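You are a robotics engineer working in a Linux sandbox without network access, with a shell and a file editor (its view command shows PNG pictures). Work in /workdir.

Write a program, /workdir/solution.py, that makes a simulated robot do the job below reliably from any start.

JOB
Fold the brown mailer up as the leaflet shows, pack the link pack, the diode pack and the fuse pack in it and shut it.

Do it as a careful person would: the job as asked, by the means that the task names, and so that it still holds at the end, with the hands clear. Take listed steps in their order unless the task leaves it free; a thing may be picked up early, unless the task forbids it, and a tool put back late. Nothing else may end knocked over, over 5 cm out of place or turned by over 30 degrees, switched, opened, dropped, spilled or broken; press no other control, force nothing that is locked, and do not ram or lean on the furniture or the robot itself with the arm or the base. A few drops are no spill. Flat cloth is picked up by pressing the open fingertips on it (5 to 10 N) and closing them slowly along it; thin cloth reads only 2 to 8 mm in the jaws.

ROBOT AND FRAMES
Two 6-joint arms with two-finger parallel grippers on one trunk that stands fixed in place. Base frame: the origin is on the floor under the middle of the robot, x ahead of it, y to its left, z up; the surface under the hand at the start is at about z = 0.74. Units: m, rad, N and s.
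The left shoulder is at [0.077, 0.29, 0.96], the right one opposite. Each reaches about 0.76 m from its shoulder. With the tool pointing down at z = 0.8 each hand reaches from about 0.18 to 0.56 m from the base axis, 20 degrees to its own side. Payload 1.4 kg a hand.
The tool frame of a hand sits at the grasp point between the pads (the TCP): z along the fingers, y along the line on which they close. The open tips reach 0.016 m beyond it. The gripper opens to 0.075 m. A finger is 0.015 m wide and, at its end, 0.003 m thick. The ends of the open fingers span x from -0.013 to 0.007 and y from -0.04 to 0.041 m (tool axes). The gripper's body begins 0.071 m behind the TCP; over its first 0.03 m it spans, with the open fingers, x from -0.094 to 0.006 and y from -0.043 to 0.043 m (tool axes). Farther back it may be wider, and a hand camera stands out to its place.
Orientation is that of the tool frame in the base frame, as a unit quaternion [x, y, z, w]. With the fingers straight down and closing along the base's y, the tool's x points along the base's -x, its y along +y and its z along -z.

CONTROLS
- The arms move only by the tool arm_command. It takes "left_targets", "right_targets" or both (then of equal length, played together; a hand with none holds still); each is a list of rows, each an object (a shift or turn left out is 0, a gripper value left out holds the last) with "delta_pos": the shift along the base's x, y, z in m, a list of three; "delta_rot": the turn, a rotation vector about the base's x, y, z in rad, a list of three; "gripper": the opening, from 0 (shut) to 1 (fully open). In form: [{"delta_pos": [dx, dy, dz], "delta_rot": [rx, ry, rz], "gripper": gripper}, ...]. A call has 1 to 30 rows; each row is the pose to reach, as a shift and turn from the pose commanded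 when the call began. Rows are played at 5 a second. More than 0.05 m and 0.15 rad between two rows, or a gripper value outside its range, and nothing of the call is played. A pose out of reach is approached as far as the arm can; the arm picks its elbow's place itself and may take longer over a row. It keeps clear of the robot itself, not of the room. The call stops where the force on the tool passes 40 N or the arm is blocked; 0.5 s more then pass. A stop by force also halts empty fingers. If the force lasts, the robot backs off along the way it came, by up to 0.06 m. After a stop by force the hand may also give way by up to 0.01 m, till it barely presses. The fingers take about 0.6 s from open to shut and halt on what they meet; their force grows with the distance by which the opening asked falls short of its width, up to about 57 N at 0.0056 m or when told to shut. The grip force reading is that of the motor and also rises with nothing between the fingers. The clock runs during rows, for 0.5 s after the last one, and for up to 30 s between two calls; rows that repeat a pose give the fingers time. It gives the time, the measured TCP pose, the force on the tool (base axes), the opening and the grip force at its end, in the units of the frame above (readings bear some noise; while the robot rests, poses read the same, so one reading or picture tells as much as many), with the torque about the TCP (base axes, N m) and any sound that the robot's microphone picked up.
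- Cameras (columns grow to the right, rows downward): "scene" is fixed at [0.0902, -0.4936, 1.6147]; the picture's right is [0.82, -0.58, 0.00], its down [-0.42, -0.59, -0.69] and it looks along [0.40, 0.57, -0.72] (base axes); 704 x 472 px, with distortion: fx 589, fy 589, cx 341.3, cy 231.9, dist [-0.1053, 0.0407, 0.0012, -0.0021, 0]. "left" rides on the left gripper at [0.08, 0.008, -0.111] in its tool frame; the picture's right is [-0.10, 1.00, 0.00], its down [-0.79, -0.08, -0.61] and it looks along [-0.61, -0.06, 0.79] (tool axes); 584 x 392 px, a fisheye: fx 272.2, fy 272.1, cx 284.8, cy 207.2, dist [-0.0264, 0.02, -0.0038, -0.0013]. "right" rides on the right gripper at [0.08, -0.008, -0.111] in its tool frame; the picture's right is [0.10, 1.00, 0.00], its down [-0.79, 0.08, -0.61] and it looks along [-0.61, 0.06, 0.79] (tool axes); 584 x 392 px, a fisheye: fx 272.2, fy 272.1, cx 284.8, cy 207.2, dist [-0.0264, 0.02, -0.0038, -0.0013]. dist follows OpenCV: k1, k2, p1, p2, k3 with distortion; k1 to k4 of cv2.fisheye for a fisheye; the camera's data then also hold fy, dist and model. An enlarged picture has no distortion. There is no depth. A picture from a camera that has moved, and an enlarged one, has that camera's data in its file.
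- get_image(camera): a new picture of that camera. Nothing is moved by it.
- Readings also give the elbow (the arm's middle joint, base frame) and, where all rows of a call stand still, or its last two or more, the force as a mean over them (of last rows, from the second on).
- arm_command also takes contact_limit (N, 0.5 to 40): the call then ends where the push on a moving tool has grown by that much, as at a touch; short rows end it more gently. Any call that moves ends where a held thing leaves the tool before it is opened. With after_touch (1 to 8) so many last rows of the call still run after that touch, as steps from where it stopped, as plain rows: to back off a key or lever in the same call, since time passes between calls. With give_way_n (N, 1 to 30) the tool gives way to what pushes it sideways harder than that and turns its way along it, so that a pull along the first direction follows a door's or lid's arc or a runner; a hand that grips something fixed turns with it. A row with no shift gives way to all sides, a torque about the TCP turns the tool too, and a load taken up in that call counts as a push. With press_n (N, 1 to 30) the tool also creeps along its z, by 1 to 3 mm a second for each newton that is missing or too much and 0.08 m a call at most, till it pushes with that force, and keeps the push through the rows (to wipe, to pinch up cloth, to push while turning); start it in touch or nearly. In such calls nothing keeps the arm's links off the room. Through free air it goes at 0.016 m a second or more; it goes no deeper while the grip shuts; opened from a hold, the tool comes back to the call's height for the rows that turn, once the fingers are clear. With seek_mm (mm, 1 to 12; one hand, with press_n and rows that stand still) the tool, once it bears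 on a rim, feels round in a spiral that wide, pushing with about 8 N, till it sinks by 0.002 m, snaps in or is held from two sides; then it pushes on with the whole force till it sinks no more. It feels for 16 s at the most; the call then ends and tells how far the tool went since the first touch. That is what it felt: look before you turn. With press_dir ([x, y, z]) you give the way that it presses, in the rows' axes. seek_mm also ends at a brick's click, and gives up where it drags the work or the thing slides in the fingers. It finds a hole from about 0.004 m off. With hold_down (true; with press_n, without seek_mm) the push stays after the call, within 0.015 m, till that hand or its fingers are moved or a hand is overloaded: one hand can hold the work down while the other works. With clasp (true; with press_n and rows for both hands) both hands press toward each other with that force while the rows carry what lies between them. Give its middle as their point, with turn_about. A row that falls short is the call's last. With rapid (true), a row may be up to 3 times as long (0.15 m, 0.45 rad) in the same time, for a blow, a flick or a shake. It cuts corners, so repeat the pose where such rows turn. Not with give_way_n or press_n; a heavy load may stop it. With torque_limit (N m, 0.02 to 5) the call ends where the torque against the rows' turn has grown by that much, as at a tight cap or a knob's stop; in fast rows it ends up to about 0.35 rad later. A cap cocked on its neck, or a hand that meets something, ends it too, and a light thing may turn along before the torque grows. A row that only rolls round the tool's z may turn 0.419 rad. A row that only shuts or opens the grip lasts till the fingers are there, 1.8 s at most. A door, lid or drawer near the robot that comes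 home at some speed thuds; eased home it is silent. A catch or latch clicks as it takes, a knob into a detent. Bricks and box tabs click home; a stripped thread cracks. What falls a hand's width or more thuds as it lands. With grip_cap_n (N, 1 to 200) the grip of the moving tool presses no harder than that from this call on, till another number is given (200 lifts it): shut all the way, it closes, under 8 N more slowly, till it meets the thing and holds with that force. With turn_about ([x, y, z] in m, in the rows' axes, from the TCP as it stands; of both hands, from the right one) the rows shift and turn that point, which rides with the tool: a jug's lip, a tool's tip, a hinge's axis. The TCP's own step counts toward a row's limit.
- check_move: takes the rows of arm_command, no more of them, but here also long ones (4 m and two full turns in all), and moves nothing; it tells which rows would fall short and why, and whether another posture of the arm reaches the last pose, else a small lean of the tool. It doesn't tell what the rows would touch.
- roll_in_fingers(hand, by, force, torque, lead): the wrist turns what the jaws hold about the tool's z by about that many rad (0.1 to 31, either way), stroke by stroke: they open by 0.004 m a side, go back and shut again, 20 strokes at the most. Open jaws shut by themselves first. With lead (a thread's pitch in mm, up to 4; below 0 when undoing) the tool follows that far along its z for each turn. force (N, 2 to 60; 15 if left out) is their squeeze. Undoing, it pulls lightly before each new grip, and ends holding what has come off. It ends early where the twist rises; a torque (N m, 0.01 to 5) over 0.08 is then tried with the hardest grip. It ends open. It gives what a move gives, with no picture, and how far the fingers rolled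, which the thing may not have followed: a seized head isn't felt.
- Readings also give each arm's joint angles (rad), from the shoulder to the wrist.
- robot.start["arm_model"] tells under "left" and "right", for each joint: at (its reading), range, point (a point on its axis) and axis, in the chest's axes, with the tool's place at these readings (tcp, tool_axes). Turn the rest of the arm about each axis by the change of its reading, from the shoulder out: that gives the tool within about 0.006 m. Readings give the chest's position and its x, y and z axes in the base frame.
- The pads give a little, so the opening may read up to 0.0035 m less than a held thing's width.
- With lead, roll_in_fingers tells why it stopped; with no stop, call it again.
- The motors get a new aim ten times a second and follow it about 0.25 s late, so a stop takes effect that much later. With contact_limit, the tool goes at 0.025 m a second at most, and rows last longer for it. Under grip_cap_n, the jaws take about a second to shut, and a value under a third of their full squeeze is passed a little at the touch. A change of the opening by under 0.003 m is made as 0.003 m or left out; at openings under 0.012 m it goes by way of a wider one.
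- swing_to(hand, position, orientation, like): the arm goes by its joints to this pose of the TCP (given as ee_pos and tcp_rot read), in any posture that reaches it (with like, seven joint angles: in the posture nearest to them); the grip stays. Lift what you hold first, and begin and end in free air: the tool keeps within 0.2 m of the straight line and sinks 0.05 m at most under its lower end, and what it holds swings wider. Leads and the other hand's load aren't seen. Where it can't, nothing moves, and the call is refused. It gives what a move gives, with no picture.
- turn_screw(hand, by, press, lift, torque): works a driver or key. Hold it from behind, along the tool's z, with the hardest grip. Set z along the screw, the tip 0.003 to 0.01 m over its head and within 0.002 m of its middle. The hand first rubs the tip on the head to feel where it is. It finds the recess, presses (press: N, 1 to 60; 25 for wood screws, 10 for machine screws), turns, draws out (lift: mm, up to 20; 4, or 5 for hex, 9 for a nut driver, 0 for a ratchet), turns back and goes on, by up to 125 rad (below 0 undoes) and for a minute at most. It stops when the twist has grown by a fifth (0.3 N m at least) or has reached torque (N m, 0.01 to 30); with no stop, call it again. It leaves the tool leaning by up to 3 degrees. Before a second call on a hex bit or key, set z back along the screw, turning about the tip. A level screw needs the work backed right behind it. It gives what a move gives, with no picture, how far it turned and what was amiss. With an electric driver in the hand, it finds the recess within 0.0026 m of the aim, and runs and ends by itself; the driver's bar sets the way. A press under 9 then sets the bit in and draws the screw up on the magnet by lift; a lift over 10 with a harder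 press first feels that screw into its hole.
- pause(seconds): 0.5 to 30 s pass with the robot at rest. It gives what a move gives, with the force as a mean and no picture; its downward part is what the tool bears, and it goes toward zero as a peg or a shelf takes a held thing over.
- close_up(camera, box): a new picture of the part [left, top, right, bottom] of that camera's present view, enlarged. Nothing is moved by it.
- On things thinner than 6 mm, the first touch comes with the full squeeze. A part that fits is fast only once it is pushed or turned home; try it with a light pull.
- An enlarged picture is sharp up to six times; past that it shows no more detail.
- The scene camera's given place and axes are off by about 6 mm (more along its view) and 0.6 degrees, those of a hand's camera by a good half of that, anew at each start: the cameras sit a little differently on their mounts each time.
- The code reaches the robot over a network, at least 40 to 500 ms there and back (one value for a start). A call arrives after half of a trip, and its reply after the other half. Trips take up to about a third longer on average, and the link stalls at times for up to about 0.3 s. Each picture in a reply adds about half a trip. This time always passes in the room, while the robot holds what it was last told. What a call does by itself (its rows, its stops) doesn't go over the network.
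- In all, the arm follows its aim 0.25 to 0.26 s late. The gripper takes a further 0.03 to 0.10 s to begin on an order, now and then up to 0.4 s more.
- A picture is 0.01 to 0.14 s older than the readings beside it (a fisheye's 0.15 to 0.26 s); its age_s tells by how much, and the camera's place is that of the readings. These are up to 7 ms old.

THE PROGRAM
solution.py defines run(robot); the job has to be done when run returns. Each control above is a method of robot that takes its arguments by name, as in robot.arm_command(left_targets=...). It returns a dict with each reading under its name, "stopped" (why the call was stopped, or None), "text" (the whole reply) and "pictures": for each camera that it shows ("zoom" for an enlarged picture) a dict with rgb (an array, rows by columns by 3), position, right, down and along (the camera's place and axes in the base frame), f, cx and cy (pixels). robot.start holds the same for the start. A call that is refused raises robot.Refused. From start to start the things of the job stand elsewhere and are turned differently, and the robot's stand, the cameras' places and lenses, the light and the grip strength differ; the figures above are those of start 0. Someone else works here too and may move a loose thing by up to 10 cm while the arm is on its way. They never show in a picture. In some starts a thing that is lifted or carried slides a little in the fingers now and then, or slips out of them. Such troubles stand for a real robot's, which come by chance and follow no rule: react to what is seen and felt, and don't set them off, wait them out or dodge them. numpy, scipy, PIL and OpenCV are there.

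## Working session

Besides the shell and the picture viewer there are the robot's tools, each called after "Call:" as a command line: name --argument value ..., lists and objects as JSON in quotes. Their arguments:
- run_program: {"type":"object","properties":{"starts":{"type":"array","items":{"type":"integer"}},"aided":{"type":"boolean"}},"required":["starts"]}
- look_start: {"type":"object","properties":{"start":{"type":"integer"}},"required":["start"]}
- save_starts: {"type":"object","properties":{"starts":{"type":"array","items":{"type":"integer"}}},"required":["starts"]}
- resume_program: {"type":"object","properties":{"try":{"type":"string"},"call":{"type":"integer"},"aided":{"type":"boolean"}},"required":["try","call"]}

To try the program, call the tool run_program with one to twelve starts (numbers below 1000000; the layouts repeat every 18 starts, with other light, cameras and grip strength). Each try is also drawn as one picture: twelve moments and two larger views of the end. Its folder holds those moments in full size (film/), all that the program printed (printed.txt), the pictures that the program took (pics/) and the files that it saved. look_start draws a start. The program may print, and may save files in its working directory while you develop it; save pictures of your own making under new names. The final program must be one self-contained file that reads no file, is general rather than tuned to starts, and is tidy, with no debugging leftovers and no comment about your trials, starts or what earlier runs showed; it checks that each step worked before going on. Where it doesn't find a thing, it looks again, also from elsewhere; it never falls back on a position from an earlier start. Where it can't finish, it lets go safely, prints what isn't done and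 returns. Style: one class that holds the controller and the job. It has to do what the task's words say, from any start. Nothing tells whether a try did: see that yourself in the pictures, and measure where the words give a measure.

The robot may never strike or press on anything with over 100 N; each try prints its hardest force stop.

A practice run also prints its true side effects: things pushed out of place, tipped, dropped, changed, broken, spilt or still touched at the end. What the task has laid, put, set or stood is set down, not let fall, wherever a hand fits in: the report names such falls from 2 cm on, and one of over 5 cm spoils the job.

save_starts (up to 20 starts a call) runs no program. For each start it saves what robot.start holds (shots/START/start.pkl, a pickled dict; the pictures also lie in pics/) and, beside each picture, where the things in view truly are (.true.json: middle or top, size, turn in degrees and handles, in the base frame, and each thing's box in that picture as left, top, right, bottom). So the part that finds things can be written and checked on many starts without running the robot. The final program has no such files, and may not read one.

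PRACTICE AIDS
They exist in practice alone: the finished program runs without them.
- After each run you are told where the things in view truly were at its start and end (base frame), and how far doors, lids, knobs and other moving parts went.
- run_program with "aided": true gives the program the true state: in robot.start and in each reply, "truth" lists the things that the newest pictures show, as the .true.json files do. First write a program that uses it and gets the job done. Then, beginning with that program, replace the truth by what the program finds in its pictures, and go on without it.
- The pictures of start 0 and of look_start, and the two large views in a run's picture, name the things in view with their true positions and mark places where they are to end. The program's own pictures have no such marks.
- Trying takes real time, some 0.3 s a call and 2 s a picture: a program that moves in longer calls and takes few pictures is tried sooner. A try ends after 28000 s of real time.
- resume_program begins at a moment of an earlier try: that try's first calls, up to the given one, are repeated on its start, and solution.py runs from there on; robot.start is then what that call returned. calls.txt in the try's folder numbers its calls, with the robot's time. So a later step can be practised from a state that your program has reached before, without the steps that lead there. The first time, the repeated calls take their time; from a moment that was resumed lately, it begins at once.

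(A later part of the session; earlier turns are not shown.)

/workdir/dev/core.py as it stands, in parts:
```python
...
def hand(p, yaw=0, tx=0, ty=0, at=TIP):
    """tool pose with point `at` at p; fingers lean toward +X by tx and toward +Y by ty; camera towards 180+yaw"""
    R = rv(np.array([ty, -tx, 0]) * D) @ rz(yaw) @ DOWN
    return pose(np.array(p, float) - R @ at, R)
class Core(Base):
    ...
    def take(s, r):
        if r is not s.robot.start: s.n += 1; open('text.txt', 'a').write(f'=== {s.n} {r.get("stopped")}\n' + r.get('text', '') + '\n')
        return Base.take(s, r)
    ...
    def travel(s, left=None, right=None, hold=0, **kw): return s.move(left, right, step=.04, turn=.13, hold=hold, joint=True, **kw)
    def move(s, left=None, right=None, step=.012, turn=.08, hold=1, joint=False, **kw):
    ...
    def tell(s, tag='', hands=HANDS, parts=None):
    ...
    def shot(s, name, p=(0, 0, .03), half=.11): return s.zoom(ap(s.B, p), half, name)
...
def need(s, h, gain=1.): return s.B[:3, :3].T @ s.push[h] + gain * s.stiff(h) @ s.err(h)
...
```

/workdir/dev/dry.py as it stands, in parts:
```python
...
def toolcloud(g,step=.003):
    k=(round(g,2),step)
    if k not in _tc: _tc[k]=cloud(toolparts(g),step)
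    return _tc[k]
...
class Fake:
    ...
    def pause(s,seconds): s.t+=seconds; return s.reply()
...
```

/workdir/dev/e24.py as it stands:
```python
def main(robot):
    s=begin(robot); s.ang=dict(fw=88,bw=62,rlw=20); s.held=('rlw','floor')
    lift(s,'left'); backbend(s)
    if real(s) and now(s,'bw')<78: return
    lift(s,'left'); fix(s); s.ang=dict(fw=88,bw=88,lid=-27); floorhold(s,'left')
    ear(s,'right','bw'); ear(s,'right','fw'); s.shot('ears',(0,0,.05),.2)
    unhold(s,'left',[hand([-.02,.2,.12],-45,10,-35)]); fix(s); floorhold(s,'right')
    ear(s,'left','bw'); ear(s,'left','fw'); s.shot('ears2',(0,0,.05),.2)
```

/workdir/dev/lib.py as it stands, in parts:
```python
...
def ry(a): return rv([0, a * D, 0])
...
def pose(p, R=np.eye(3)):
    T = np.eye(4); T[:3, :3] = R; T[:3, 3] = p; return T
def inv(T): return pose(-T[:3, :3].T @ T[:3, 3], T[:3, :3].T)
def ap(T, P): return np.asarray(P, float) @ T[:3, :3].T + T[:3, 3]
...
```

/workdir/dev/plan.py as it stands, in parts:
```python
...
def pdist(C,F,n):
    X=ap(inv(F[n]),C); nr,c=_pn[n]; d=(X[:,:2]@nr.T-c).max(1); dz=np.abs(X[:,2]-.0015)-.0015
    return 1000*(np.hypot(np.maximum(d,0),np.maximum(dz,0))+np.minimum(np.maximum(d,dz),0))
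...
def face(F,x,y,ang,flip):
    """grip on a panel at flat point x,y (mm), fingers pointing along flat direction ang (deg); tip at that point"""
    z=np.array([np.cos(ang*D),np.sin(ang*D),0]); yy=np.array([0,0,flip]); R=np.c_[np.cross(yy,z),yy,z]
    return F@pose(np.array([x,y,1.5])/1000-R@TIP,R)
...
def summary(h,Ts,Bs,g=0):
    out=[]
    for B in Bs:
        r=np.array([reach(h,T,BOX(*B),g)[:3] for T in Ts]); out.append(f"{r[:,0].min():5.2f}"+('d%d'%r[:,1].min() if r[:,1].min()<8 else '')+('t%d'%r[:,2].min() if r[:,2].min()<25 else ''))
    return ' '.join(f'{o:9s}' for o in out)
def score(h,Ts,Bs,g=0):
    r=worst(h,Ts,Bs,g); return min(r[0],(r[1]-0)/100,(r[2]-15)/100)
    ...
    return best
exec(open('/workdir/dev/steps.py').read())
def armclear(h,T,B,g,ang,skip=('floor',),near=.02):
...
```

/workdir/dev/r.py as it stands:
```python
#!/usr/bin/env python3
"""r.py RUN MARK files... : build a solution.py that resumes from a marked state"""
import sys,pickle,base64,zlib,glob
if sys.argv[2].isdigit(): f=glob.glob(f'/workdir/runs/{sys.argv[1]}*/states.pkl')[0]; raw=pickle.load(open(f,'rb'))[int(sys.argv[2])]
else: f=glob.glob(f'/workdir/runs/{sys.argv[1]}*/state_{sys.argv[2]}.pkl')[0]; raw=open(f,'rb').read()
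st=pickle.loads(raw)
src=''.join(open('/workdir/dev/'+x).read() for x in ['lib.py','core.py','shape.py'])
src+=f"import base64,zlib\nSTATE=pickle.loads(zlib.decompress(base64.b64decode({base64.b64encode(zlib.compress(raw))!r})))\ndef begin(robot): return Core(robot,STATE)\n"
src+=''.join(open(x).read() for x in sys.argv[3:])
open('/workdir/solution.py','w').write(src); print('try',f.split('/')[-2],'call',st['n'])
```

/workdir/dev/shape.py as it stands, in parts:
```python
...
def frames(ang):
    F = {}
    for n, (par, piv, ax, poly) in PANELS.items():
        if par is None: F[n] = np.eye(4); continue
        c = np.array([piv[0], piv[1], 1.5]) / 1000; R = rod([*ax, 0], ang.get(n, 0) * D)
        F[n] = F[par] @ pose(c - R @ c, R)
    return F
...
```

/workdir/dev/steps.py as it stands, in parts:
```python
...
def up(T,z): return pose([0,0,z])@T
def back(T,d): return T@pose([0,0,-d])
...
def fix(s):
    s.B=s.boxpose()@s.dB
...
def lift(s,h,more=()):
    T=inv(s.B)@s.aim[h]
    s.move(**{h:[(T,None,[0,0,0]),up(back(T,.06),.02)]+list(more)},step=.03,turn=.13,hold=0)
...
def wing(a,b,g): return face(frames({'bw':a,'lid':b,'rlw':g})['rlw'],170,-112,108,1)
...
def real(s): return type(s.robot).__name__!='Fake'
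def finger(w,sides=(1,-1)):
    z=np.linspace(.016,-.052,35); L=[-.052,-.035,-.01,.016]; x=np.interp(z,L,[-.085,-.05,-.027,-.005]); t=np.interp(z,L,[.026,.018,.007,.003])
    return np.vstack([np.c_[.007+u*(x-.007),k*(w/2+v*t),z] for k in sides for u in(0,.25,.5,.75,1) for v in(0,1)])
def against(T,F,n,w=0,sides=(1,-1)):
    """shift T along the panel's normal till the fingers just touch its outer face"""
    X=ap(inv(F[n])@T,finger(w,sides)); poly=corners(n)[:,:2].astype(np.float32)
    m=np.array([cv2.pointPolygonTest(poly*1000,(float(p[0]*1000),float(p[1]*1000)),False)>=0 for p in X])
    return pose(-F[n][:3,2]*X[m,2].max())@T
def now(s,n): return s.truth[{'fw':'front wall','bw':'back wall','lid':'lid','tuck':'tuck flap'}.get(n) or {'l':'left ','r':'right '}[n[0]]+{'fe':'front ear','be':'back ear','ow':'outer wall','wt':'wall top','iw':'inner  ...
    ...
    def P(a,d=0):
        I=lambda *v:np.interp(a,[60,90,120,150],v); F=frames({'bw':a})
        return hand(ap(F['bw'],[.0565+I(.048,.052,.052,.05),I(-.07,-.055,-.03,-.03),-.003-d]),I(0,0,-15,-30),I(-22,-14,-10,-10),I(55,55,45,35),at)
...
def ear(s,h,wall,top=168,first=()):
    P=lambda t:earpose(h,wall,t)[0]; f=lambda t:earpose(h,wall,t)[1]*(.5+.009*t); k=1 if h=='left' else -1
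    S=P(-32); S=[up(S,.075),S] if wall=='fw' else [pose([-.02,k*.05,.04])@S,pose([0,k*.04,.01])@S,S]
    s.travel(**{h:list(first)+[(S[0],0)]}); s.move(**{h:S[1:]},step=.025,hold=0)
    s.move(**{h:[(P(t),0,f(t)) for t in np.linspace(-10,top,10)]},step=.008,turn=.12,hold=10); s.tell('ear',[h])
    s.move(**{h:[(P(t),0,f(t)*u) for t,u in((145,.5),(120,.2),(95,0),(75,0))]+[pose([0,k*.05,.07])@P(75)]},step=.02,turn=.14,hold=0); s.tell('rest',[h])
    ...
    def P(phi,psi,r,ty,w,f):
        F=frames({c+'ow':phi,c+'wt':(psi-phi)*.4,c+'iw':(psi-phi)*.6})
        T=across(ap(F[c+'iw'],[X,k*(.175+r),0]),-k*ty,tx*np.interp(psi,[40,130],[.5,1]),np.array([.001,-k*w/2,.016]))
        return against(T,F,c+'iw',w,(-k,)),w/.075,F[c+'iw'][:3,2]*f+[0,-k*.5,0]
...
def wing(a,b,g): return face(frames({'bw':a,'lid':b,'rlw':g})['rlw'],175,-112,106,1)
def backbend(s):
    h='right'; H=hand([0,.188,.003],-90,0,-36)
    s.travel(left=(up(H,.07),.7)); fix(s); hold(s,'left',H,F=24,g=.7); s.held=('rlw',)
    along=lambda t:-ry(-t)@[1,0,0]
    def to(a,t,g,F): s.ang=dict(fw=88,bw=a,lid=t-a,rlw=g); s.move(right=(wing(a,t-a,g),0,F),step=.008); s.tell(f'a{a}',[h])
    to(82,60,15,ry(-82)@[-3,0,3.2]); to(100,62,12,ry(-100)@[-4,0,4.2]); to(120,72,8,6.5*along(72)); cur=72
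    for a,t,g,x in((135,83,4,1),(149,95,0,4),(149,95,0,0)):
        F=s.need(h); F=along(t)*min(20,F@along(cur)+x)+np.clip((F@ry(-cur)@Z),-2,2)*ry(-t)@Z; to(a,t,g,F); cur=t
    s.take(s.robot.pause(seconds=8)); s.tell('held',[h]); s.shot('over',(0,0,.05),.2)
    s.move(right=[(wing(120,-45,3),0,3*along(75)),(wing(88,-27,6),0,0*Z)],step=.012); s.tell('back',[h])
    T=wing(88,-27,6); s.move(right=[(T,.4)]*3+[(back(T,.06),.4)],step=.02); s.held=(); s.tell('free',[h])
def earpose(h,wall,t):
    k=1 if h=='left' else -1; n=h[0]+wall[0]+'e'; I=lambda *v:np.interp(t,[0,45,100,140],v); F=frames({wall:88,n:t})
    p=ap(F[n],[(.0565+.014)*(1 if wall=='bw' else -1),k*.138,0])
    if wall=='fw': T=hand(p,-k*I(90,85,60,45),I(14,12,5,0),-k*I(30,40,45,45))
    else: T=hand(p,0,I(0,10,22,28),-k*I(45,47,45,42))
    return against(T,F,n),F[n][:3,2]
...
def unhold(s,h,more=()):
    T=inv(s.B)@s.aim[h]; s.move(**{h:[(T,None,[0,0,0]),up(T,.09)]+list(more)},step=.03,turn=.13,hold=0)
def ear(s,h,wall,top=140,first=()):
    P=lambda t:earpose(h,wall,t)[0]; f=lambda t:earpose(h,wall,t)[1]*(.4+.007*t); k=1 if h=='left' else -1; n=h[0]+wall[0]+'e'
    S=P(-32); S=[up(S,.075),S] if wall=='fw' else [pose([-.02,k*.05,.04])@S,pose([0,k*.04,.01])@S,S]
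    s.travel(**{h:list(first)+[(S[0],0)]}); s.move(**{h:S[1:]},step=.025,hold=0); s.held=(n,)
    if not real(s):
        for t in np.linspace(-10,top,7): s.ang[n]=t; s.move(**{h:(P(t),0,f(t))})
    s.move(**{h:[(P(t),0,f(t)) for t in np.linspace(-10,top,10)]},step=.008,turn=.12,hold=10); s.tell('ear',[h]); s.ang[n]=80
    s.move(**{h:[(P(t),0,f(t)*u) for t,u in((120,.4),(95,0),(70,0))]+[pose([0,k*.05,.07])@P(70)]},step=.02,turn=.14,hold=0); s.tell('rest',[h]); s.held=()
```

```bash
cd /workdir; cat > /tmp/s1.py <<'EOF'
exec(open('/workdir/dev/plan.py').read())
Bs=[(.35,.02),(.38,.02),(.35,.09),(.38,.09)]
def ev(wall,t,yaw,tx,ty,lid=-20):
    out=[]
    k=-1;h='right'; n='r'+wall[0]+'e'; ang={'fw':88,'bw':88,n:t,'lid':lid}; F=frames(ang)
    p=ap(F[n],[(.0565+.014)*(1 if wall=='bw' else -1),k*.138,0])
    T=against(hand(p,-k*yaw,tx,-k*ty),F,n)
    X=ap(inv(F[n])@T,finger(0)); m=pdist(ap(T,finger(0)),F,n); c=X[np.argmin(m)]
    L=toolcloud(0,.006); C=ap(T,L); cl=min((round(pdist(C,F,q).min()),q) for q in('rlw','lid',wall))
    tb=1000*C[L[:,2]<-.03,2].min()
    M=np.diag([1,-1,1,1.]); TL=M@T@M
    sc=min(score('right',[T],Bs),score('left',[TL],Bs))
    return cl,round(tb),round(sc,2),np.round([abs(c[0])*1000-56.5,abs(c[1])*1000-100]).astype(int).tolist()
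for wall in('bw','fw'):
  for t in(-30,0,35,70,105,140):
    R=[]
    for yaw in((-30,-15,0,15,30,50,70) if wall=='bw' else (30,45,60,75,90,105)):
      for tx in(-10,0,10,20,30,40):
        for ty in(30,40,50,58):
          try: cl,tb,sc,c=ev(wall,t,yaw,tx,ty)
          except Exception: continue
          if c[1]>=28 and c[0]<=24: R.append((min(cl[0]/100,sc,(tb-5)/100),yaw,tx,ty,cl,tb,sc,c))
    R.sort(reverse=True); print(wall,t)
    for r in R[:5]: print('   ',r[1:])
EOF
time python3 /tmp/s1.py | sed 's/np.float64//g'
```

```text
bw -30
    (0, -10, 50, (26, 'rlw'), 19, (0.2), [22, 52])
    (-15, 0, 50, (25, 'rlw'), 16, (0.47), [24, 51])
    (-15, 10, 58, (27, 'rlw'), 13, (0.51), [21, 52])
    (0, -10, 58, (35, 'bw'), 7, (0.11), [19, 52])
    (-15, -10, 50, (35, 'bw'), 3, (0.19), [24, 52])
bw 0
    (15, -10, 50, (26, 'rlw'), 32, (0.33), [16, 38])
    (-15, 10, 50, (30, 'rlw'), 29, (0.65), [20, 52])
    (30, -10, 50, (21, 'rlw'), 31, (0.35), [14, 39])
    (-30, 20, 40, (21, 'rlw'), 35, (0.67), [24, 51])
    (-30, -10, 30, (17, 'rlw'), 30, (0.44), [15, 38])
bw 35
    (-30, 20, 40, (33, 'rlw'), 36, (0.53), [16, 37])
    (0, 10, 50, (27, 'rlw'), 32, (0.51), [15, 40])
    (-15, 20, 40, (26, 'rlw'), 37, (0.54), [15, 38])
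    (-30, 10, 40, (26, 'rlw'), 32, (0.72), [17, 37])
    (0, 20, 50, (32, 'rlw'), 30, (0.32), [14, 39])
bw 70
    (-30, 20, 40, (29, 'rlw'), 36, (0.45), [16, 40])
    (-15, 30, 40, (28, 'rlw'), 33, (0.29), [14, 41])
    (-30, 30, 40, (34, 'bw'), 34, (0.28), [16, 40])
    (-30, 30, 30, (29, 'rlw'), 39, (0.28), [15, 40])
    (-15, 20, 50, (29, 'rlw'), 30, (0.46), [16, 42])
bw 105
    (-30, 30, 40, (20, 'rlw'), 34, (0.26), [16, 43])
    (70, 20, 40, (30, 'rlw'), 33, (0.18), [18, 41])
    (-15, 30, 50, (19, 'rlw'), 23, (0.28), [15, 44])
    (-30, 30, 50, (28, 'bw'), 23, (0.28), [16, 43])
    (-30, 20, 50, (24, 'rlw'), 20, (0.43), [17, 43])
bw 140
    (70, 30, 30, (25, 'bw'), 42, (0.21), [19, 38])
    (50, 30, 30, (21, 'bw'), 39, (0.24), [18, 36])
    (70, 20, 40, (20, 'rlw'), 33, (0.18), [19, 38])
    (-15, 40, 30, (15, 'rlw'), 34, (0.15), [19, 35])
    (-30, 40, 40, (14, 'rlw'), 26, (0.17), [18, 33])
fw -30
    (105, 10, 50, (37, 'fw'), 17, (-0.11), [24, 52])
    (105, 30, 30, (34, 'fw'), 37, (-0.2), [14, 40])
    (105, 20, 50, (36, 'fw'), 15, (-0.2), [23, 52])
    (90, 30, 40, (34, 'fw'), 25, (-0.2), [23, 52])
    (90, 30, 30, (33, 'fw'), 38, (-0.2), [12, 41])
fw 0
    (105, 10, 40, (29, 'fw'), 41, (0.03), [24, 52])
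    (105, 10, 50, (34, 'fw'), 18, (0.0), [20, 52])
    (75, 20, 40, (32, 'fw'), 32, (-0.05), [18, 35])
    (90, 20, 30, (22, 'fw'), 44, (-0.07), [12, 43])
    (90, 20, 40, (32, 'fw'), 35, (-0.09), [11, 43])
fw 35
    (105, 10, 40, (25, 'fw'), 42, (0.13), [18, 35])
    (75, 20, 40, (24, 'fw'), 32, (0.04), [18, 37])
    (105, 10, 50, (33, 'fw'), 18, (0.03), [19, 35])
    (30, 20, 50, (36, 'fw'), 17, (0.02), [16, 42])
    (105, 0, 50, (33, 'fw'), 18, (-0.0), [19, 35])
fw 70
    (30, 20, 40, (32, 'fw'), 39, (0.23), [19, 39])
    (30, 10, 40, (22, 'rlw'), 41, (0.41), [18, 40])
    (45, 20, 40, (33, 'fw'), 34, (0.19), [19, 38])
    (45, 10, 40, (19, 'rlw'), 43, (0.32), [18, 38])
    (30, 10, 50, (30, 'rlw'), 33, (0.18), [19, 40])
fw 105
    (75, 0, 40, (27, 'fw'), 46, (0.31), [18, 38])
    (90, -10, 40, (26, 'rlw'), 43, (0.28), [18, 37])
    (105, -10, 40, (25, 'fw'), 43, (0.27), [18, 35])
    (60, 10, 40, (22, 'fw'), 43, (0.28), [18, 39])
    (45, 20, 40, (17, 'fw'), 34, (0.19), [19, 41])
fw 140
    (75, -10, 40, (20, 'fw'), 43, (0.31), [18, 41])
    (90, -10, 40, (19, 'fw'), 43, (0.28), [18, 40])
    (75, -10, 30, (17, 'fw'), 48, (0.58), [18, 42])
    (75, 0, 40, (10, 'fw'), 45, (0.31), [18, 41])
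    (60, 0, 40, (9, 'fw'), 43, (0.35), [18, 42])
real	0m20.171s
user	0m20.002s
sys	0m0.374s
```

```bash
cd /workdir; python3 - <<'EOF'
s=open('dev/steps.py').read()
s=s.replace("T=hand(p,-k*I(90,85,60,45),I(14,12,5,0),-k*I(30,40,45,45))","T=hand(p,-k*I(90,85,78,75),I(15,14,2,-6),-k*I(32,38,40,38))")
s=s.replace("else: T=hand(p,0,I(0,10,22,28),-k*I(45,47,45,42))","else: T=hand(p,k*I(10,20,25,25),I(3,15,28,36),-k*I(47,44,42,37))")
s=s.replace("S=P(-32); S=[up(S,.075),S] if wall=='fw' else [pose([-.02,k*.05,.04])@S,pose([0,k*.04,.01])@S,S]\n    s.travel(**{h:list(first)+[(S[0],0)]}); s.move(**{h:S[1:]},step=.025,hold=0); s.held=(n,)",
"S=P(-32); S=[pose([.0,k*.02,.055])@S,S] if wall=='fw' else [pose([-.02,k*.05,.04])@S,pose([0,k*.04,.01])@S,S]\n    s.travel(**{h:list(first)+[(S[0],0)]}); s.move(**{h:S[1:]},step=.025,hold=0); s.held=(n,)")
open('dev/steps.py','w').write(s)
EOF
python3 dev/r.py 031 44 dev/steps.py dev/e24.py && python3 dev/dry.py 0
```

```text
try 031_start0 call 44
  !! elbow left 2.75 call 104 row 15
  !! elbow left 2.81 call 105 row 2
  !! elbow left 2.76 call 106 row 1
  !! elbow left 2.76 call 113 row 9
dry ok, t= 155
```

```bash
cd /workdir; sed -i 's/I(15,14,2,-6),-k\*I(32,38,40,38))/I(3,8,2,-6),-k*I(30,38,40,38))/' dev/steps.py; sed -i 's/pose(\[0,k\*.05,.07\])@P(70)\]/pose([0,k*.04,.06])@P(70)]/' dev/steps.py
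python3 dev/r.py 031 44 dev/steps.py dev/e24.py && python3 dev/dry.py 0
```

```text
try 031_start0 call 44
dry ok, t= 153
```

Call:
resume_program --try "031_start0" --call 44 --aided true

```text
start 0: the program ran to its end; ended at 154 s after 14 calls; force stops 0; side effects: mailer left inner is still touched; picture: runs/037_start0/film.png
truly, at the start (base frame, m): brown mailer middle [0.42, 0.045, 0.741], turned -96.0 degrees; link pack middle [0.505, -0.244, 0.748], turned 4.0 degrees; brown mailer inside top [0.424, 0.045, 0.743], turned -96.0 degrees; diode pack middle [0.607, -0.185, 0.748], turned 57.0 degrees; fuse pack middle [0.552, 0.317, 0.748], turned -154.0 degrees; brown mailer left front ear middle [0.346, 0.178, 0.741], turned to -0.0 degrees (shut 90.0, open 0.0); brown mailer front wall middle [0.332, 0.054, 0.741], turned to 0.0 degrees (shut 90.0, open 0.0); brown mailer left outer wall middle [0.434, 0.181, 0.741], turned to -0.0 degrees (shut 90.0, open 0.0); brown mailer left wall top middle [0.438, 0.216, 0.741], turned to 0.0 degrees (shut 90.0, open 0.0); brown mailer left inner wall middle [0.441, 0.251, 0.741], turned to 0.0 degrees (shut 90.0, open 0.0); brown mailer right front ear middle [0.321, -0.07, 0.741], turned to -0.0 degrees (shut 90.0, open 0.0); two-stud strip middle [0.36, -0.405, 0.745], turned -5.0 degrees; brown mailer left back ear middle [0.52, 0.161, 0.741], turned to 0.0 degrees (shut 90.0, open 0.0); brown mailer back wall middle [0.509, 0.036, 0.741], turned to -0.0 degrees (shut 90.0, open 0.0); brown mailer right outer wall middle [0.407, -0.09, 0.741], turned to -0.0 degrees (shut 90.0, open 0.0); three-stud strip middle [0.4, -0.35, 0.745], turned 1.0 degrees
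truly, at the end (base frame, m): brown mailer middle [0.328, 0.029, 0.742], turned -103.0 degrees; link pack middle [0.505, -0.244, 0.748], turned 4.0 degrees; brown mailer inside top [0.332, 0.029, 0.743], turned -103.0 degrees; diode pack middle [0.607, -0.185, 0.748], turned 57.0 degrees; fuse pack middle [0.552, 0.317, 0.748], turned -154.0 degrees; brown mailer left inner wall middle [0.373, 0.231, 0.741], turned to 1.2 degrees (shut 90.0, open 0.0); brown mailer left wall top middle [0.366, 0.197, 0.741], turned to -1.1 degrees (shut 90.0, open 0.0); brown mailer left outer wall middle [0.358, 0.162, 0.742], turned to -0.0 degrees (shut 90.0, open 0.0); brown mailer right lid wing middle [0.437, -0.114, 0.823], turned to -1.2 degrees (shut 90.0, open 0.0); brown mailer left front ear middle [0.292, 0.165, 0.772], turned to -14.4 degrees (shut 90.0, open 0.0); brown mailer left back ear middle [0.436, 0.133, 0.758], turned to -0.0 degrees (shut 90.0, open 0.0); brown mailer right back ear middle [0.381, -0.111, 0.758], turned to 0.8 degrees (shut 90.0, open 0.0); brown mailer tuck flap middle [0.501, -0.01, 0.897], turned to 0.5 degrees (shut 90.0, open 0.0); brown mailer lid middle [0.462, -0.001, 0.824], turned to 30.6 degrees (shut 90.0, open 0.0); brown mailer left lid wing middle [0.488, 0.112, 0.824], turned to 0.0 degrees (shut 90.0, open 0.0); brown mailer front wall middle [0.271, 0.042, 0.774], turned to 87.4 degrees (shut 90.0, open 0.0)
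truly, parts that move: brown mailer left front ear turns from 90 (shut) to 0 (open) degrees: -0 at the start, -14.4 to -0 on the way, -14.4 at the end; brown mailer front wall turns from 90 (shut) to 0 (open) degrees: 0 at the start, 0 to 107.3 on the way, 87.4 at the end; brown mailer left outer wall turns from 90 (shut) to 0 (open) degrees: -0 at the start, -9.4 to 2.7 on the way, -0 at the end; brown mailer left wall top turns from 90 (shut) to 0 (open) degrees: 0 at the start, -1.1 to 2.7 on the way, -1.1 at the end; brown mailer left inner wall turns from 90 (shut) to 0 (open) degrees: 0 at the start, 0 to 4.4 on the way, 1.2 at the end; brown mailer right front ear turns from 90 (shut) to 0 (open) degrees: -0 at the start, -14.4 to -0 on the way, -14.4 at the end; brown mailer left back ear turns from 90 (shut) to 0 (open) degrees: 0 at the start, 0 to 0.1 on the way, -0 at the end; brown mailer back wall turns from 90 (shut) to 0 (open) degrees: -0 at the start, -0 to 65.7 on the way, 31 at the end
#48 hold l tip=[-10.5 187.6 -1.1] e=[-10.5 -0.4 -4.1] F=[-0. -0.2 -20.9] w=51.8,0.1 box=[-3 0],-1,t1 lfe=-14 low=1 liw=1 bw=51 lid=13 rlw=16
#49 a82 r tip=[85.6 -106.9 112.5] e=[-2.1 4.4 -2.4] F=[-4.2 -2.8 -2. ] w=2.2,57.1 box=[-22 -3],-7,t3 lfe=-14 low=2 liw=1 bw=54 lid=7 rlw=6
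#50 a100 r tip=[71.8 -110.7 110.6] e=[5.4 0.9 -4.1] F=[-3.4 -2.2 -1.8] w=2.2,57.0 box=[-26 -3],-8,t1 lfe=-14 low=1 lwt=-1 liw=1 bw=58 lid=7 rlw=5
#51 a120 r tip=[52.4 -114.3 113.5] e=[14.8 -2.5 4. ] F=[-3.2 -0.3 -3.3] w=2.2,56.7 box=[-28 -3],-9,t1 lfe=-14 low=-5 lwt=2 liw=2 bw=63 row=1 lid=13 rlw=2
#52 a135 r tip=[33.9 -113.6 114.3] e=[18.5 -1.6 13.6] F=[-4.2 0.7 -5.7] w=2.2,57.4 box=[-28 -2],-9,t2 lfe=-14 low=-9 lwt=3 liw=4 bw=66 row=2 lid=22 rlw=-3
#53 a149 r tip=[31.4 -113. 99.1] e=[35.5 -1. 11. ] F=[-5. -3.7 -10.5] w=2.2,57.6 box=[-28 -3],-9,t2 lfe=-14 low=-8 lwt=3 liw=4 bw=48 row=2 lid=59 rbe=1 rlw=-7
#54 a149 r tip=[31.7 -112.4 98.8] e=[35.8 -0.4 10.6] F=[-5.7 -4.1 -9.6] w=2.2,57.5 box=[-29 -3],-9,t2 lfe=-14 low=-8 lwt=2 liw=4 bw=47 row=2 lid=60 rbe=1 rlw=-7
#55 held r tip=[31.3 -112.8 96.8] e=[35.5 -0.8 8.7] F=[-6.1 -4.4 -9.1] w=2.2,56.8 box=[-30 -3],-9,t2 lfe=-14 low=-7 lwt=2 liw=3 bw=44 row=2 lid=63 rbe=1 rlw=-7
#57 back r tip=[83. -114.1 104.6] e=[0.2 -2.2 -9.7] F=[-0.8 -0.9 2.3] w=2.2,57.3 box=[-35 -2],-11,t5 lfe=-14 low=2 lwt=2 liw=2 bw=31 row=1 lid=30 rbe=1 rlw=-5
#58 free r tip=[86.3 -172.2 129.2] e=[0.8 -2.9 -2.5] F=[-0.2 -0.1 0.4] w=30.1,0.1 box=[-35 -3],-11,t0 lfe=-14 fw=87 lwt=-1 liw=1 lid=31 rbe=1 rlw=-1
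```

```bash
cd /workdir; python3 - <<'EOF'
s=open('dev/steps.py').read()
a=s.index("def backbend(s):"); b=s.index("    s.take(s.robot.pause(seconds=8)); s.tell('held',[h]); s.shot('over',(0,0,.05),.2)\n    s.move(right=[(wing(120,-45")
s=s[:a]+'''def backbend(s):
    h='right'; s.held=('rlw',)
    along=lambda t:-ry(-t)@[1,0,0]
    def to(a,t,g,F):
        s.ang=dict(fw=88,bw=a,lid=t-a,rlw=g); s.move(right=(wing(a,t-a,g),0,F),step=.008); s.tell(f'a{a}',[h])
        if real(s) and 'back wall' in s.seen and now(s,'bw')<a-25: raise SystemExit
    to(82,58,18,ry(-82)@[-2,0,3.2]); to(102,56,15,ry(-102)@[-3,0,4.2]); to(122,64,12,7*along(64)+[-1,0,0]); cur=64
    s.move(right=(wing(124,-50,10),0,8*along(74))); s.tell('V',[h]); cur=74
    unhold(s,'left',[hand([-.05,.2,.14],-60,10,-25)]); s.tell('alone',[h])
    for a,t,g,x in((137,82,5,1),(150,92,2,4),(150,92,2,0)):
        F=s.need(h); F=along(t)*min(18,F@along(cur)+x); to(a,t,g,F); cur=t
'''+s[b:]
open('dev/steps.py','w').write(s)
s=open('dev/e24.py').read()
s=s.replace("lift(s,'left'); backbend(s)","fix(s); s.aim['left']=s.aim['left']; backbend(s)").replace("    lift(s,'left'); fix(s); s.ang","    fix(s); s.ang")
open('dev/e24.py','w').write(s)
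EOF
python3 dev/r.py 031 44 dev/steps.py dev/e24.py && python3 dev/dry.py 0
```

```text
try 031_start0 call 44
  .. near left call 45 {'fw': -1}
  .. near left call 46 {'fw': -1}
  .. near left call 47 {'fw': -1, 'lid': 2}
  .. near left call 48 {'fw': -1, 'lid': 2}
dry ok, t= 148
```

Call:
resume_program --try "031_start0" --call 44 --aided true

```text
start 0: the program ran to its end; ended at 124 s after 2 calls; force stops 0; side effects: mailer is still touched; mailer lid is still touched; mailer right dust is still touched; picture: runs/038_start0/film.png
truly, at the start (base frame, m): brown mailer middle [0.42, 0.045, 0.741], turned -96.0 degrees; link pack middle [0.505, -0.244, 0.748], turned 4.0 degrees; brown mailer inside top [0.424, 0.045, 0.743], turned -96.0 degrees; diode pack middle [0.607, -0.185, 0.748], turned 57.0 degrees; fuse pack middle [0.552, 0.317, 0.748], turned -154.0 degrees; brown mailer left front ear middle [0.346, 0.178, 0.741], turned to -0.0 degrees (shut 90.0, open 0.0); brown mailer front wall middle [0.332, 0.054, 0.741], turned to 0.0 degrees (shut 90.0, open 0.0); brown mailer left outer wall middle [0.434, 0.181, 0.741], turned to -0.0 degrees (shut 90.0, open 0.0); brown mailer left wall top middle [0.438, 0.216, 0.741], turned to 0.0 degrees (shut 90.0, open 0.0); brown mailer left inner wall middle [0.441, 0.251, 0.741], turned to 0.0 degrees (shut 90.0, open 0.0); brown mailer right front ear middle [0.321, -0.07, 0.741], turned to -0.0 degrees (shut 90.0, open 0.0); two-stud strip middle [0.36, -0.405, 0.745], turned -5.0 degrees; brown mailer left back ear middle [0.52, 0.161, 0.741], turned to 0.0 degrees (shut 90.0, open 0.0); brown mailer back wall middle [0.509, 0.036, 0.741], turned to -0.0 degrees (shut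 90.0, open 0.0); brown mailer right outer wall middle [0.407, -0.09, 0.741], turned to -0.0 degrees (shut 90.0, open 0.0); three-stud strip middle [0.4, -0.35, 0.745], turned 1.0 degrees
truly, at the end (base frame, m): brown mailer middle [0.373, 0.023, 0.741], turned -92.0 degrees; link pack middle [0.505, -0.244, 0.748], turned 4.0 degrees; brown mailer inside top [0.377, 0.023, 0.743], turned -92.0 degrees; diode pack middle [0.607, -0.185, 0.748], turned 57.0 degrees; fuse pack middle [0.552, 0.317, 0.748], turned -154.0 degrees; brown mailer right lid wing middle [0.466, -0.095, 0.855], turned to 11.7 degrees (shut 90.0, open 0.0); brown mailer front wall middle [0.315, 0.024, 0.774], turned to 87.5 degrees (shut 90.0, open 0.0); brown mailer back wall middle [0.441, 0.021, 0.772], turned to 69.7 degrees (shut 90.0, open 0.0); brown mailer right back ear middle [0.437, -0.104, 0.771], turned to 0.0 degrees (shut 90.0, open 0.0); brown mailer lid middle [0.474, 0.02, 0.853], turned to -2.6 degrees (shut 90.0, open 0.0); brown mailer tuck flap middle [0.506, 0.019, 0.93], turned to 0.5 degrees (shut 90.0, open 0.0); brown mailer left outer wall middle [0.377, 0.159, 0.742], turned to 0.3 degrees (shut 90.0, open 0.0); brown mailer left front ear middle [0.313, 0.149, 0.772], turned to -14.4 degrees (shut 90.0, open 0.0); brown mailer right outer wall middle [0.37, -0.113, 0.741], turned to 0.0 degrees (shut 90.0, open 0.0); brown mailer right front ear middle [0.306, -0.1, 0.772], turned to -14.4 degrees (shut 90.0, open 0.0); brown mailer left back ear middle [0.444, 0.146, 0.771], turned to 0.1 degrees (shut 90.0, open 0.0)
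truly, parts that move: brown mailer left front ear turns from 90 (shut) to 0 (open) degrees: -0 at the start, -14.4 to -0 on the way, -14.4 at the end; brown mailer front wall turns from 90 (shut) to 0 (open) degrees: 0 at the start, 0 to 107.3 on the way, 87.5 at the end; brown mailer left outer wall turns from 90 (shut) to 0 (open) degrees: -0 at the start, -0 to 2.7 on the way, 0.3 at the end; brown mailer left wall top turns from 90 (shut) to 0 (open) degrees: 0 at the start, 0 to 0.1 on the way, 0.1 at the end; brown mailer left inner wall turns from 90 (shut) to 0 (open) degrees: 0 at the start, 0 to 0 on the way, -0 at the end; brown mailer right front ear turns from 90 (shut) to 0 (open) degrees: -0 at the start, -14.4 to -0 on the way, -14.4 at the end; brown mailer left back ear turns from 90 (shut) to 0 (open) degrees: 0 at the start, 0 to 0.1 on the way, 0.1 at the end; brown mailer back wall turns from 90 (shut) to 0 (open) degrees: -0 at the start, -0 to 69.7 on the way, 69.7 at the end
#45 a82 r tip=[96.1 -103.5 110. ] e=[7.6 7.5 -4.6] F=[-6.7 -5.8 0.9] w=2.2,56.9 box=[-1 -3],-2,t0 lfe=-14 fw=88 rfe=-14 bw=66 lid=-2 rlw=15
#46 a102 r tip=[89.7 -104. 111.9] e=[21.4 7.3 -0.4] F=[-9.3 -7.3 -1.4] w=2.2,56.9 box=[-2 -3],-3,t0 lfe=-14 fw=88 rfe=-14 bw=70 lid=-2 rlw=12
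```

```bash
cd /workdir; ls runs/038_start0 runs/038_start0/film; tail -c 1500 runs/038_start0/text.txt
```

```text
runs/038_start0:
calls.txt
film
film.png
printed.txt
solution.py
states.pkl
text.txt

runs/038_start0/film:
00_110s.png
01_110s.png
02_110s.png
03_119s.png
04_119s.png
05_119s.png
06_119s.png
07_119s.png
08_119s.png
09_124s.png
10_124s.png
11_124s.png
-0.06]
left_grip_width: 0.0
left_finger_force: 44.1
left_joint angles: [0.679, 0.595, 0.0, 2.129, -0.068, 1.244, -0.763]
left_elbow: [0.1911, 0.1949, 1.179]
right_ee_pos: [0.474, -0.0877, 0.8624]
right_tcp_rot: [-0.389, 0.733, 0.461, 0.315]
right_contact_force: [-2.1, 7.1, -2.2]
right_wrist_torque: [0.4, -0.51, -0.38]
right_grip_width: 0.0022
right_finger_force: 56.9
right_joint angles: [0.169, 0.648, 0.0, 1.792, 0.106, 0.473, -0.436]
right_elbow: [0.2369, -0.2701, 1.1709]
right joints allow a turn about the tool's z of: [2.618, -1.571]
chest position: [-0.0002, 0.0002, 0.9601]
chest axes: [[1.0, 0.0, 0.0002], [0.0, 1.0, -0.0001], [-0.0002, 0.0001, 1.0]]
=== 46 None
t: 124.3
left_ee_pos: [0.3607, 0.0259, 0.7502]
left_tcp_rot: [0.661, 0.694, -0.148, 0.243]
left_contact_force: [0.1, -0.2, 28.0]
left_wrist_torque: [-0.09, -0.09, -0.07]
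left_grip_width: 0.0
left_finger_force: 43.4
left_joint angles: [0.679, 0.595, 0.0, 2.129, -0.068, 1.243, -0.763]
left_elbow: [0.191, 0.1939, 1.1789]
right_ee_pos: [0.4677, -0.0882, 0.8647]
right_tcp_rot: [-0.412, 0.714, 0.465, 0.324]
right_contact_force: [12.2, 7.2, -1.3]
right_wrist_torque: [0.02, -0.47, -0.19]
right_grip_width: 0.0022
right_finger_force: 56.9
right_joint angles: [0.166, 0.634, 0.0, 1.81, 0.122, 0.442, -0.511]
right_elbow: [0.234, -0.2709, 1.173]
right joints allow a turn about the tool's z of: [2.618, -1.571]
chest position: [-0.0002, 0.0002, 0.9601]
chest axes: [[1.0, 0.0, 0.0003], [0.0, 1.0, -0.0001], [-0.0003, 0.0001, 1.0]]
```

View /workdir/runs/038_start0/film.png

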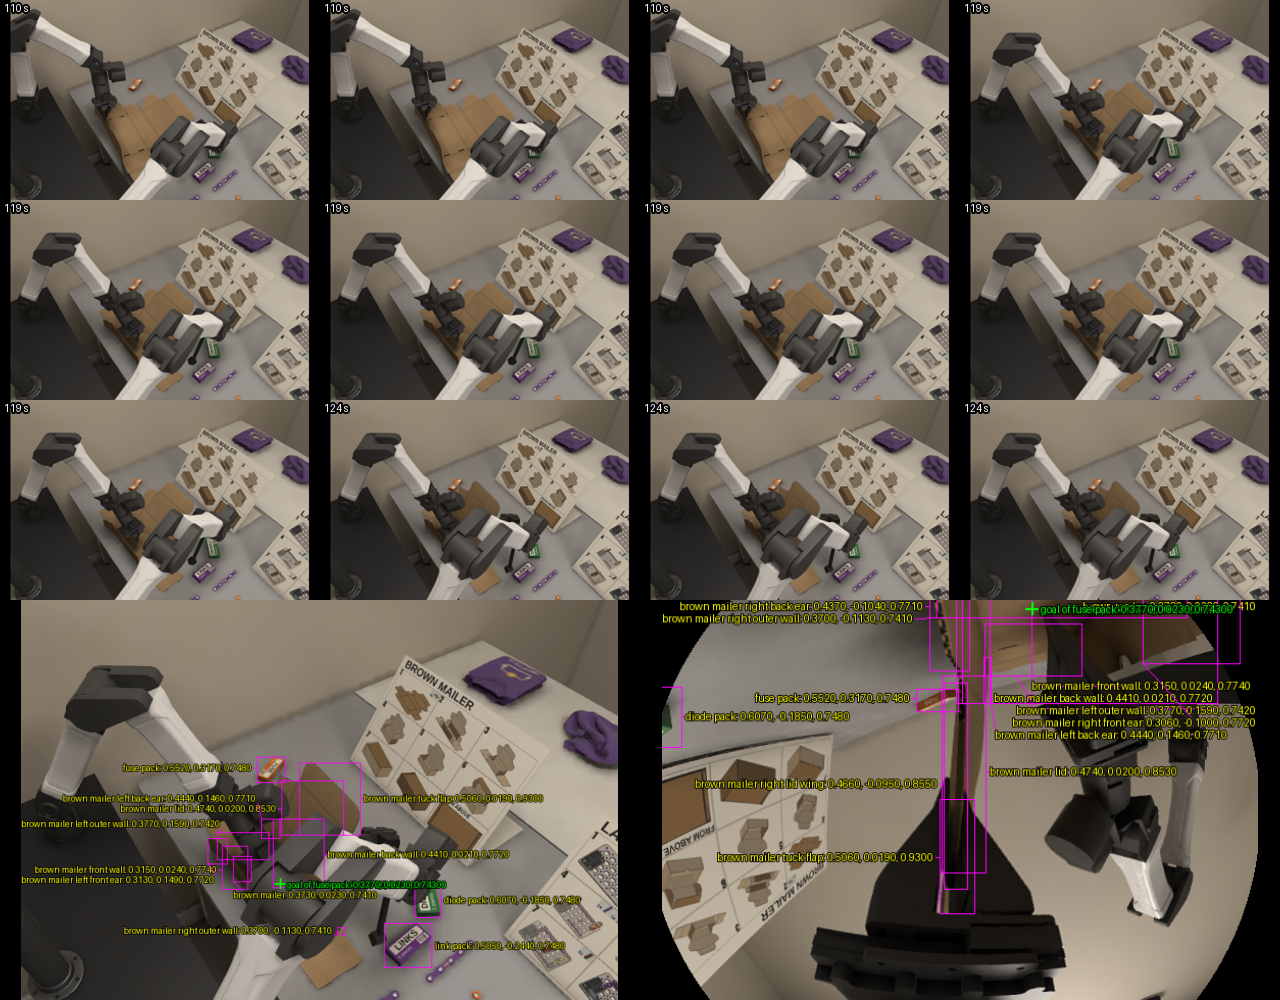

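```bash
cd /workdir
cat > /tmp/s2.py <<'EOF'
exec(open('/workdir/dev/plan.py').read())
Bs=[(.35,.03,0),(.38,.03,0),(.41,.03,0),(.35,.09,0),(.38,.09,0),(.41,.09,0),(.38,.03,-12),(.38,.03,12)]
print(Bs)
for ang in(106,120,135):
 for g in(0,12):
  for a in(0,30,60,90,110,130,150):
    T=face(frames({'bw':a,'rlw':g if a>30 else 25})['rlw'],175,-112,ang,1)
    print(ang,g,a,summary('right',[T],Bs))
EOF
python3 /tmp/s2.py
```

```text
[(0.35, 0.03, 0), (0.38, 0.03, 0), (0.41, 0.03, 0), (0.35, 0.09, 0), (0.38, 0.09, 0), (0.41, 0.09, 0), (0.38, 0.03, -12), (0.38, 0.03, 12)]
106 0 0 -0.48t21  -0.75     -1.03     -0.44     -0.71     -1.00     -0.05     -1.44    
106 0 30  0.38      0.16     -0.07      0.39      0.18     -0.06      0.53     -0.43    
106 0 60  0.21      0.21      0.07      0.23      0.22      0.22      0.24     -0.46t13 
106 0 90  0.28      0.28      0.27      0.39      0.37      0.36      0.42      0.25    
106 0 110  0.29      0.34      0.33      0.32      0.45      0.46      0.14      0.23    
106 0 130 -0.01      0.11      0.23      0.07      0.18      0.29     -0.16t11   0.21    
106 0 150 -0.74d-32t-88 -0.50d-14t-65 -0.31d7t-39 -0.63d-35t-74 -0.46d-15t-58 -0.31d6t-37 -0.92d-50t-83  0.18t15 
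106 12 0 -0.48t21  -0.75     -1.03     -0.44     -0.71     -1.00     -0.05     -1.44    
106 12 30  0.38      0.16     -0.07      0.39      0.18     -0.06      0.53     -0.43    
106 12 60  0.35      0.35      0.34      0.43      0.42      0.41      0.45      0.18    
106 12 90  0.42      0.43      0.42      0.46      0.57      0.55      0.28      0.29    
106 12 110  0.08      0.20      0.33      0.16      0.28      0.39     -0.00      0.28    
106 12 130 -0.63d-10t-58 -0.43d2t-44 -0.28t-27 -0.50d-12t-48 -0.36d1t-36 -0.23t-21 -0.77d-22t-57  0.02t12 
106 12 150 -1.26d-67t-149 -1.08d-45t-147 -0.92d-15t-142 -1.05d-64t-132 -0.91d-40t-131 -0.77d-12t-125 -1.25d-84t-117 -0.86t-138
120 0 0 -1.11t0   -1.40t1   -1.71t2   -1.15t10  -1.45t13  -1.76t16  -0.72t5   -2.04t-12
120 0 30 -0.13     -0.38     -0.64     -0.15     -0.40     -0.66      0.21     -0.97    
120 0 60  0.23     -0.01     -0.19      0.31      0.08     -0.17      0.41     -0.54    
120 0 90  0.53      0.53      0.52      0.61      0.59      0.58      0.63      0.49    
120 0 110  0.33      0.46      0.59      0.39      0.51      0.64      0.22      0.50    
120 0 130 -0.06      0.05      0.17      0.05      0.15      0.26     -0.09      0.31    
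120 0 150 -0.76d-54t-49 -0.51d-20t-35 -0.30d-8t-13 -0.49d-25t-19 -0.34d-22t-9 -0.20d-10t4 -0.72d-44t-16  0.03    
120 12 0 -1.11t0   -1.40t1   -1.71t2   -1.15t10  -1.45t13  -1.76t16  -0.72t5   -2.04t-12
120 12 30 -0.13     -0.38     -0.64     -0.15     -0.40     -0.66      0.21     -0.97    
120 12 60  0.52      0.41      0.19      0.55      0.41      0.19      0.56     -0.12    
120 12 90  0.59      0.64      0.63      0.64      0.75      0.73      0.45      0.54    
120 12 110  0.14      0.26      0.38      0.23      0.34      0.46      0.08      0.52    
120 12 130 -0.16t20  -0.05      0.06     -0.04      0.07      0.17     -0.22t19   0.13    
120 12 150 -1.18d-83t-84 -0.97d-51t-94 -0.78d-35t-92 -0.86d-63t-65 -0.73d-51t-70 -0.60d-30t-68 -1.05d-71t-42 -0.64d-18t-93
135 0 0 -1.65t-35 -1.97t-33 -2.29t-31 -1.78t-26 -2.09t-25 -2.42t-24 -1.33t-28 -2.56t-34
135 0 30 -0.64     -0.91     -1.19     -0.72     -1.00     -1.29     -0.33     -1.46    
135 0 60 -0.09     -0.26     -0.43     -0.12     -0.25     -0.50      0.32     -0.69    
135 0 90  0.80      0.80      0.76      0.86      0.84      0.69      0.82      0.58    
135 0 110  0.42      0.53      0.66      0.52      0.63      0.75      0.36      0.66    
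135 0 130 -0.02      0.08      0.19      0.13      0.22      0.31      0.01      0.24    
135 0 150 -0.52d-39t20 -0.33d-12t23 -0.17d0   -0.15d-12 -0.07d-2   0.01d-1  -0.23d-14 -0.08d3  
135 12 0 -1.65t-35 -1.97t-33 -2.29t-31 -1.78t-26 -2.09t-25 -2.42t-24 -1.33t-28 -2.56t-34
135 12 30 -0.64     -0.91     -1.19     -0.72     -1.00     -1.29     -0.33     -1.46    
135 12 60  0.28      0.07     -0.17      0.22     -0.00     -0.23      0.52     -0.41    
135 12 90  0.78      0.89      0.88      0.87      0.96      0.88      0.68      0.80    
135 12 110  0.28      0.39      0.51      0.40      0.50      0.61      0.26      0.59    
135 12 130 -0.11     -0.02      0.09      0.06      0.14      0.23     -0.05      0.11    
135 12 150 -0.88d-61t-7 -0.71d-40t-21 -0.54d-31t-24 -0.47d-46t3 -0.39d-31t-1 -0.30d-31t0 -0.55d-50t16 -0.54d-22t-44
```

```bash
cd /workdir
cat > /tmp/s1.py <<'EOF'
exec(open('/workdir/dev/plan.py').read())
Bs=[(.36,.02),(.385,.02),(.36,.09),(.385,.09)]
def ev(bw,t,yaw,tx,ty,r=.138,hh=.014):
    k=-1;h='right'; n='rbe'; wall='bw'; ang={'fw':88,'bw':bw,n:t,'lid':3}; F=frames(ang)
    p=ap(F[n],[(.0565+hh),k*r,0])
    T=against(hand(p,-k*yaw,tx,-k*ty),F,n)
    X=ap(inv(F[n])@T,finger(0)); m=pdist(ap(T,finger(0)),F,n); c=X[np.argmin(m)]
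    if abs(c[1])<.128 or c[0]>.0565+.026: return
    L=toolcloud(0,.006); C=ap(T,L); cl=min((round(pdist(C,F,q).min()),q) for q in('rlw','lid',wall,'fw'))
    if cl[0]<5: return
    tb=1000*C[L[:,2]<-.03,2].min()
    M=np.diag([1,-1,1,1.]); TL=M@T@M
    sc=min(score('right',[T],Bs),score('left',[TL],Bs))
    return cl,round(tb),round(float(sc),2),np.round([abs(c[0])*1000-56.5,abs(c[1])*1000-100]).astype(int).tolist()
for bw in(86,72):
  for t in(-25,0,35,70,105,140):
    R=[]
    for yaw in(-45,-30,-15,0,20,45,70,90):
      for tx in(-10,0,10,20,30,40,48):
        for ty in(30,40,50,58):
          try: cl,tb,sc,c=ev(bw,t,yaw,tx,ty)
          except Exception: continue
          R.append((min(cl[0]/100,sc,(tb-5)/100),yaw,tx,ty,cl,tb,sc,c))
    R.sort(reverse=True); print(bw,t,*[r[1:] for r in R[:4]],sep='\n    ')
print('wing grips')
Bs=[(.35,.02,0),(.385,.02,0),(.35,.055,0),(.385,.055,0),(.35,.09,0),(.385,.09,0)]
M=np.diag([1,-1,1,1.])
for ang in(106,115,125):
  for a in(72,88):
    T=face(frames({'bw':a})['lid'],170,-82,ang,1)
    print(ang,a,'R',summary('right',[T,back(T,.08)],Bs),'L',summary('left',[M@T@M,M@back(T,.08)@M],Bs))
EOF
time python3 /tmp/s1.py
```

```text
86
    -25
    (0, -10, 40, (32, 'rlw'), 31, 0.24, [26, 52])
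    (-45, 40, 40, (17, 'rlw'), 20, 0.5, [25, 52])
    (0, -10, 50, (35, 'bw'), 18, 0.18, [22, 52])
    (-30, 20, 50, (29, 'rlw'), 16, 0.62, [24, 52])
86
    0
    (20, -10, 50, (30, 'rlw'), 31, 0.31, [15, 38])
    (-30, -10, 30, (29, 'rlw'), 30, 0.4, [15, 38])
    (45, -10, 50, (22, 'rlw'), 31, 0.24, [13, 40])
    (-15, -10, 30, (22, 'rlw'), 34, 0.36, [14, 39])
86
    35
    (-30, 20, 40, (27, 'rlw'), 36, 0.57, [16, 37])
    (0, 10, 50, (26, 'rlw'), 33, 0.52, [15, 40])
    (0, 0, 50, (26, 'rlw'), 34, 0.66, [16, 40])
    (0, 20, 50, (29, 'rlw'), 30, 0.32, [14, 39])
86
    70
    (-30, 30, 40, (32, 'rlw'), 35, 0.33, [15, 40])
    (-45, 30, 30, (30, 'rlw'), 41, 0.3, [16, 39])
    (-15, 20, 50, (25, 'rlw'), 31, 0.5, [15, 42])
    (-45, 30, 40, (35, 'bw'), 28, 0.31, [17, 39])
86
    105
    (-45, 30, 40, (29, 'rlw'), 28, 0.29, [17, 42])
    (-30, 30, 50, (27, 'rlw'), 25, 0.33, [16, 44])
    (90, 20, 40, (18, 'fw'), 38, 0.23, [19, 37])
    (-30, 40, 40, (26, 'rlw'), 27, 0.18, [15, 43])
86
    140
    (-45, 40, 40, (19, 'rlw'), 27, 0.21, [17, 32])
    (90, 20, 30, (17, 'rlw'), 47, 0.36, [18, 40])
    (90, 20, 40, (16, 'rlw'), 37, 0.22, [19, 40])
    (-30, 48, 40, (15, 'rlw'), 18, 0.14, [19, 34])
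72
    -25
    (45, -10, 58, (26, 'rlw'), 8, -0.07, [25, 51])
    (-30, 0, 50, (33, 'rlw'), -9, 0.38, [25, 52])
    (45, 0, 58, (17, 'rlw'), -1, -0.16, [25, 52])
    (-45, 20, 50, (31, 'rlw'), -14, 0.54, [21, 52])
72
    0
    (20, 10, 50, (19, 'rlw'), 26, 0.21, [25, 52])
    (20, 0, 58, (33, 'rlw'), 18, 0.19, [23, 51])
    (-15, -10, 40, (13, 'rlw'), 18, 0.34, [23, 52])
    (20, -10, 58, (35, 'rlw'), 17, 0.16, [25, 52])
72
    35
    (-15, 30, 40, (38, 'bw'), 35, 0.43, [23, 52])
    (-30, 40, 30, (38, 'bw'), 34, 0.29, [25, 52])
    (0, 20, 50, (32, 'rlw'), 33, 0.35, [22, 52])
    (0, 10, 50, (28, 'rlw'), 36, 0.55, [13, 40])
72
    70
    (-30, 30, 40, (35, 'bw'), 42, 0.34, [14, 41])
    (-30, 30, 30, (34, 'rlw'), 48, 0.34, [14, 40])
    (-15, 20, 50, (32, 'rlw'), 38, 0.52, [14, 42])
    (-30, 20, 40, (32, 'rlw'), 45, 0.52, [15, 41])
72
    105
    (90, 10, 40, (32, 'rlw'), 53, 0.38, [19, 38])
    (-45, 30, 40, (32, 'bw'), 36, 0.31, [16, 43])
    (-45, 30, 30, (32, 'bw'), 50, 0.3, [15, 43])
    (70, 20, 40, (31, 'fw'), 43, 0.28, [17, 42])
72
    140
    (70, 20, 30, (26, 'bw'), 55, 0.45, [19, 39])
    (70, 20, 40, (25, 'bw'), 40, 0.25, [19, 39])
    (90, 20, 30, (24, 'bw'), 53, 0.39, [18, 41])
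    (90, 20, 40, (23, 'bw'), 43, 0.28, [19, 41])
wing grips
106 72 R  0.25      0.20      0.23      0.23      0.24      0.24     L  0.01     -0.11     -0.20     -0.34     -0.37     -0.55    
106 88 R  0.24      0.24      0.26      0.25      0.30      0.29     L  0.09      0.12     -0.16     -0.12     -0.34     -0.30    
115 72 R  0.31      0.18      0.38      0.38      0.38      0.38     L  0.09     -0.04     -0.08     -0.23     -0.23     -0.41    
115 88 R  0.40      0.40      0.42      0.42      0.45      0.45     L  0.35      0.36      0.14      0.17     -0.05     -0.01    
125 72 R  0.24      0.08      0.36      0.20      0.47      0.22     L  0.09     -0.07     -0.04     -0.21     -0.16     -0.37    
125 88 R  0.58      0.58      0.61      0.60      0.64      0.63     L  0.53      0.50      0.36      0.35      0.20      0.21    
real	0m15.654s
user	0m15.707s
sys	0m0.060s
```

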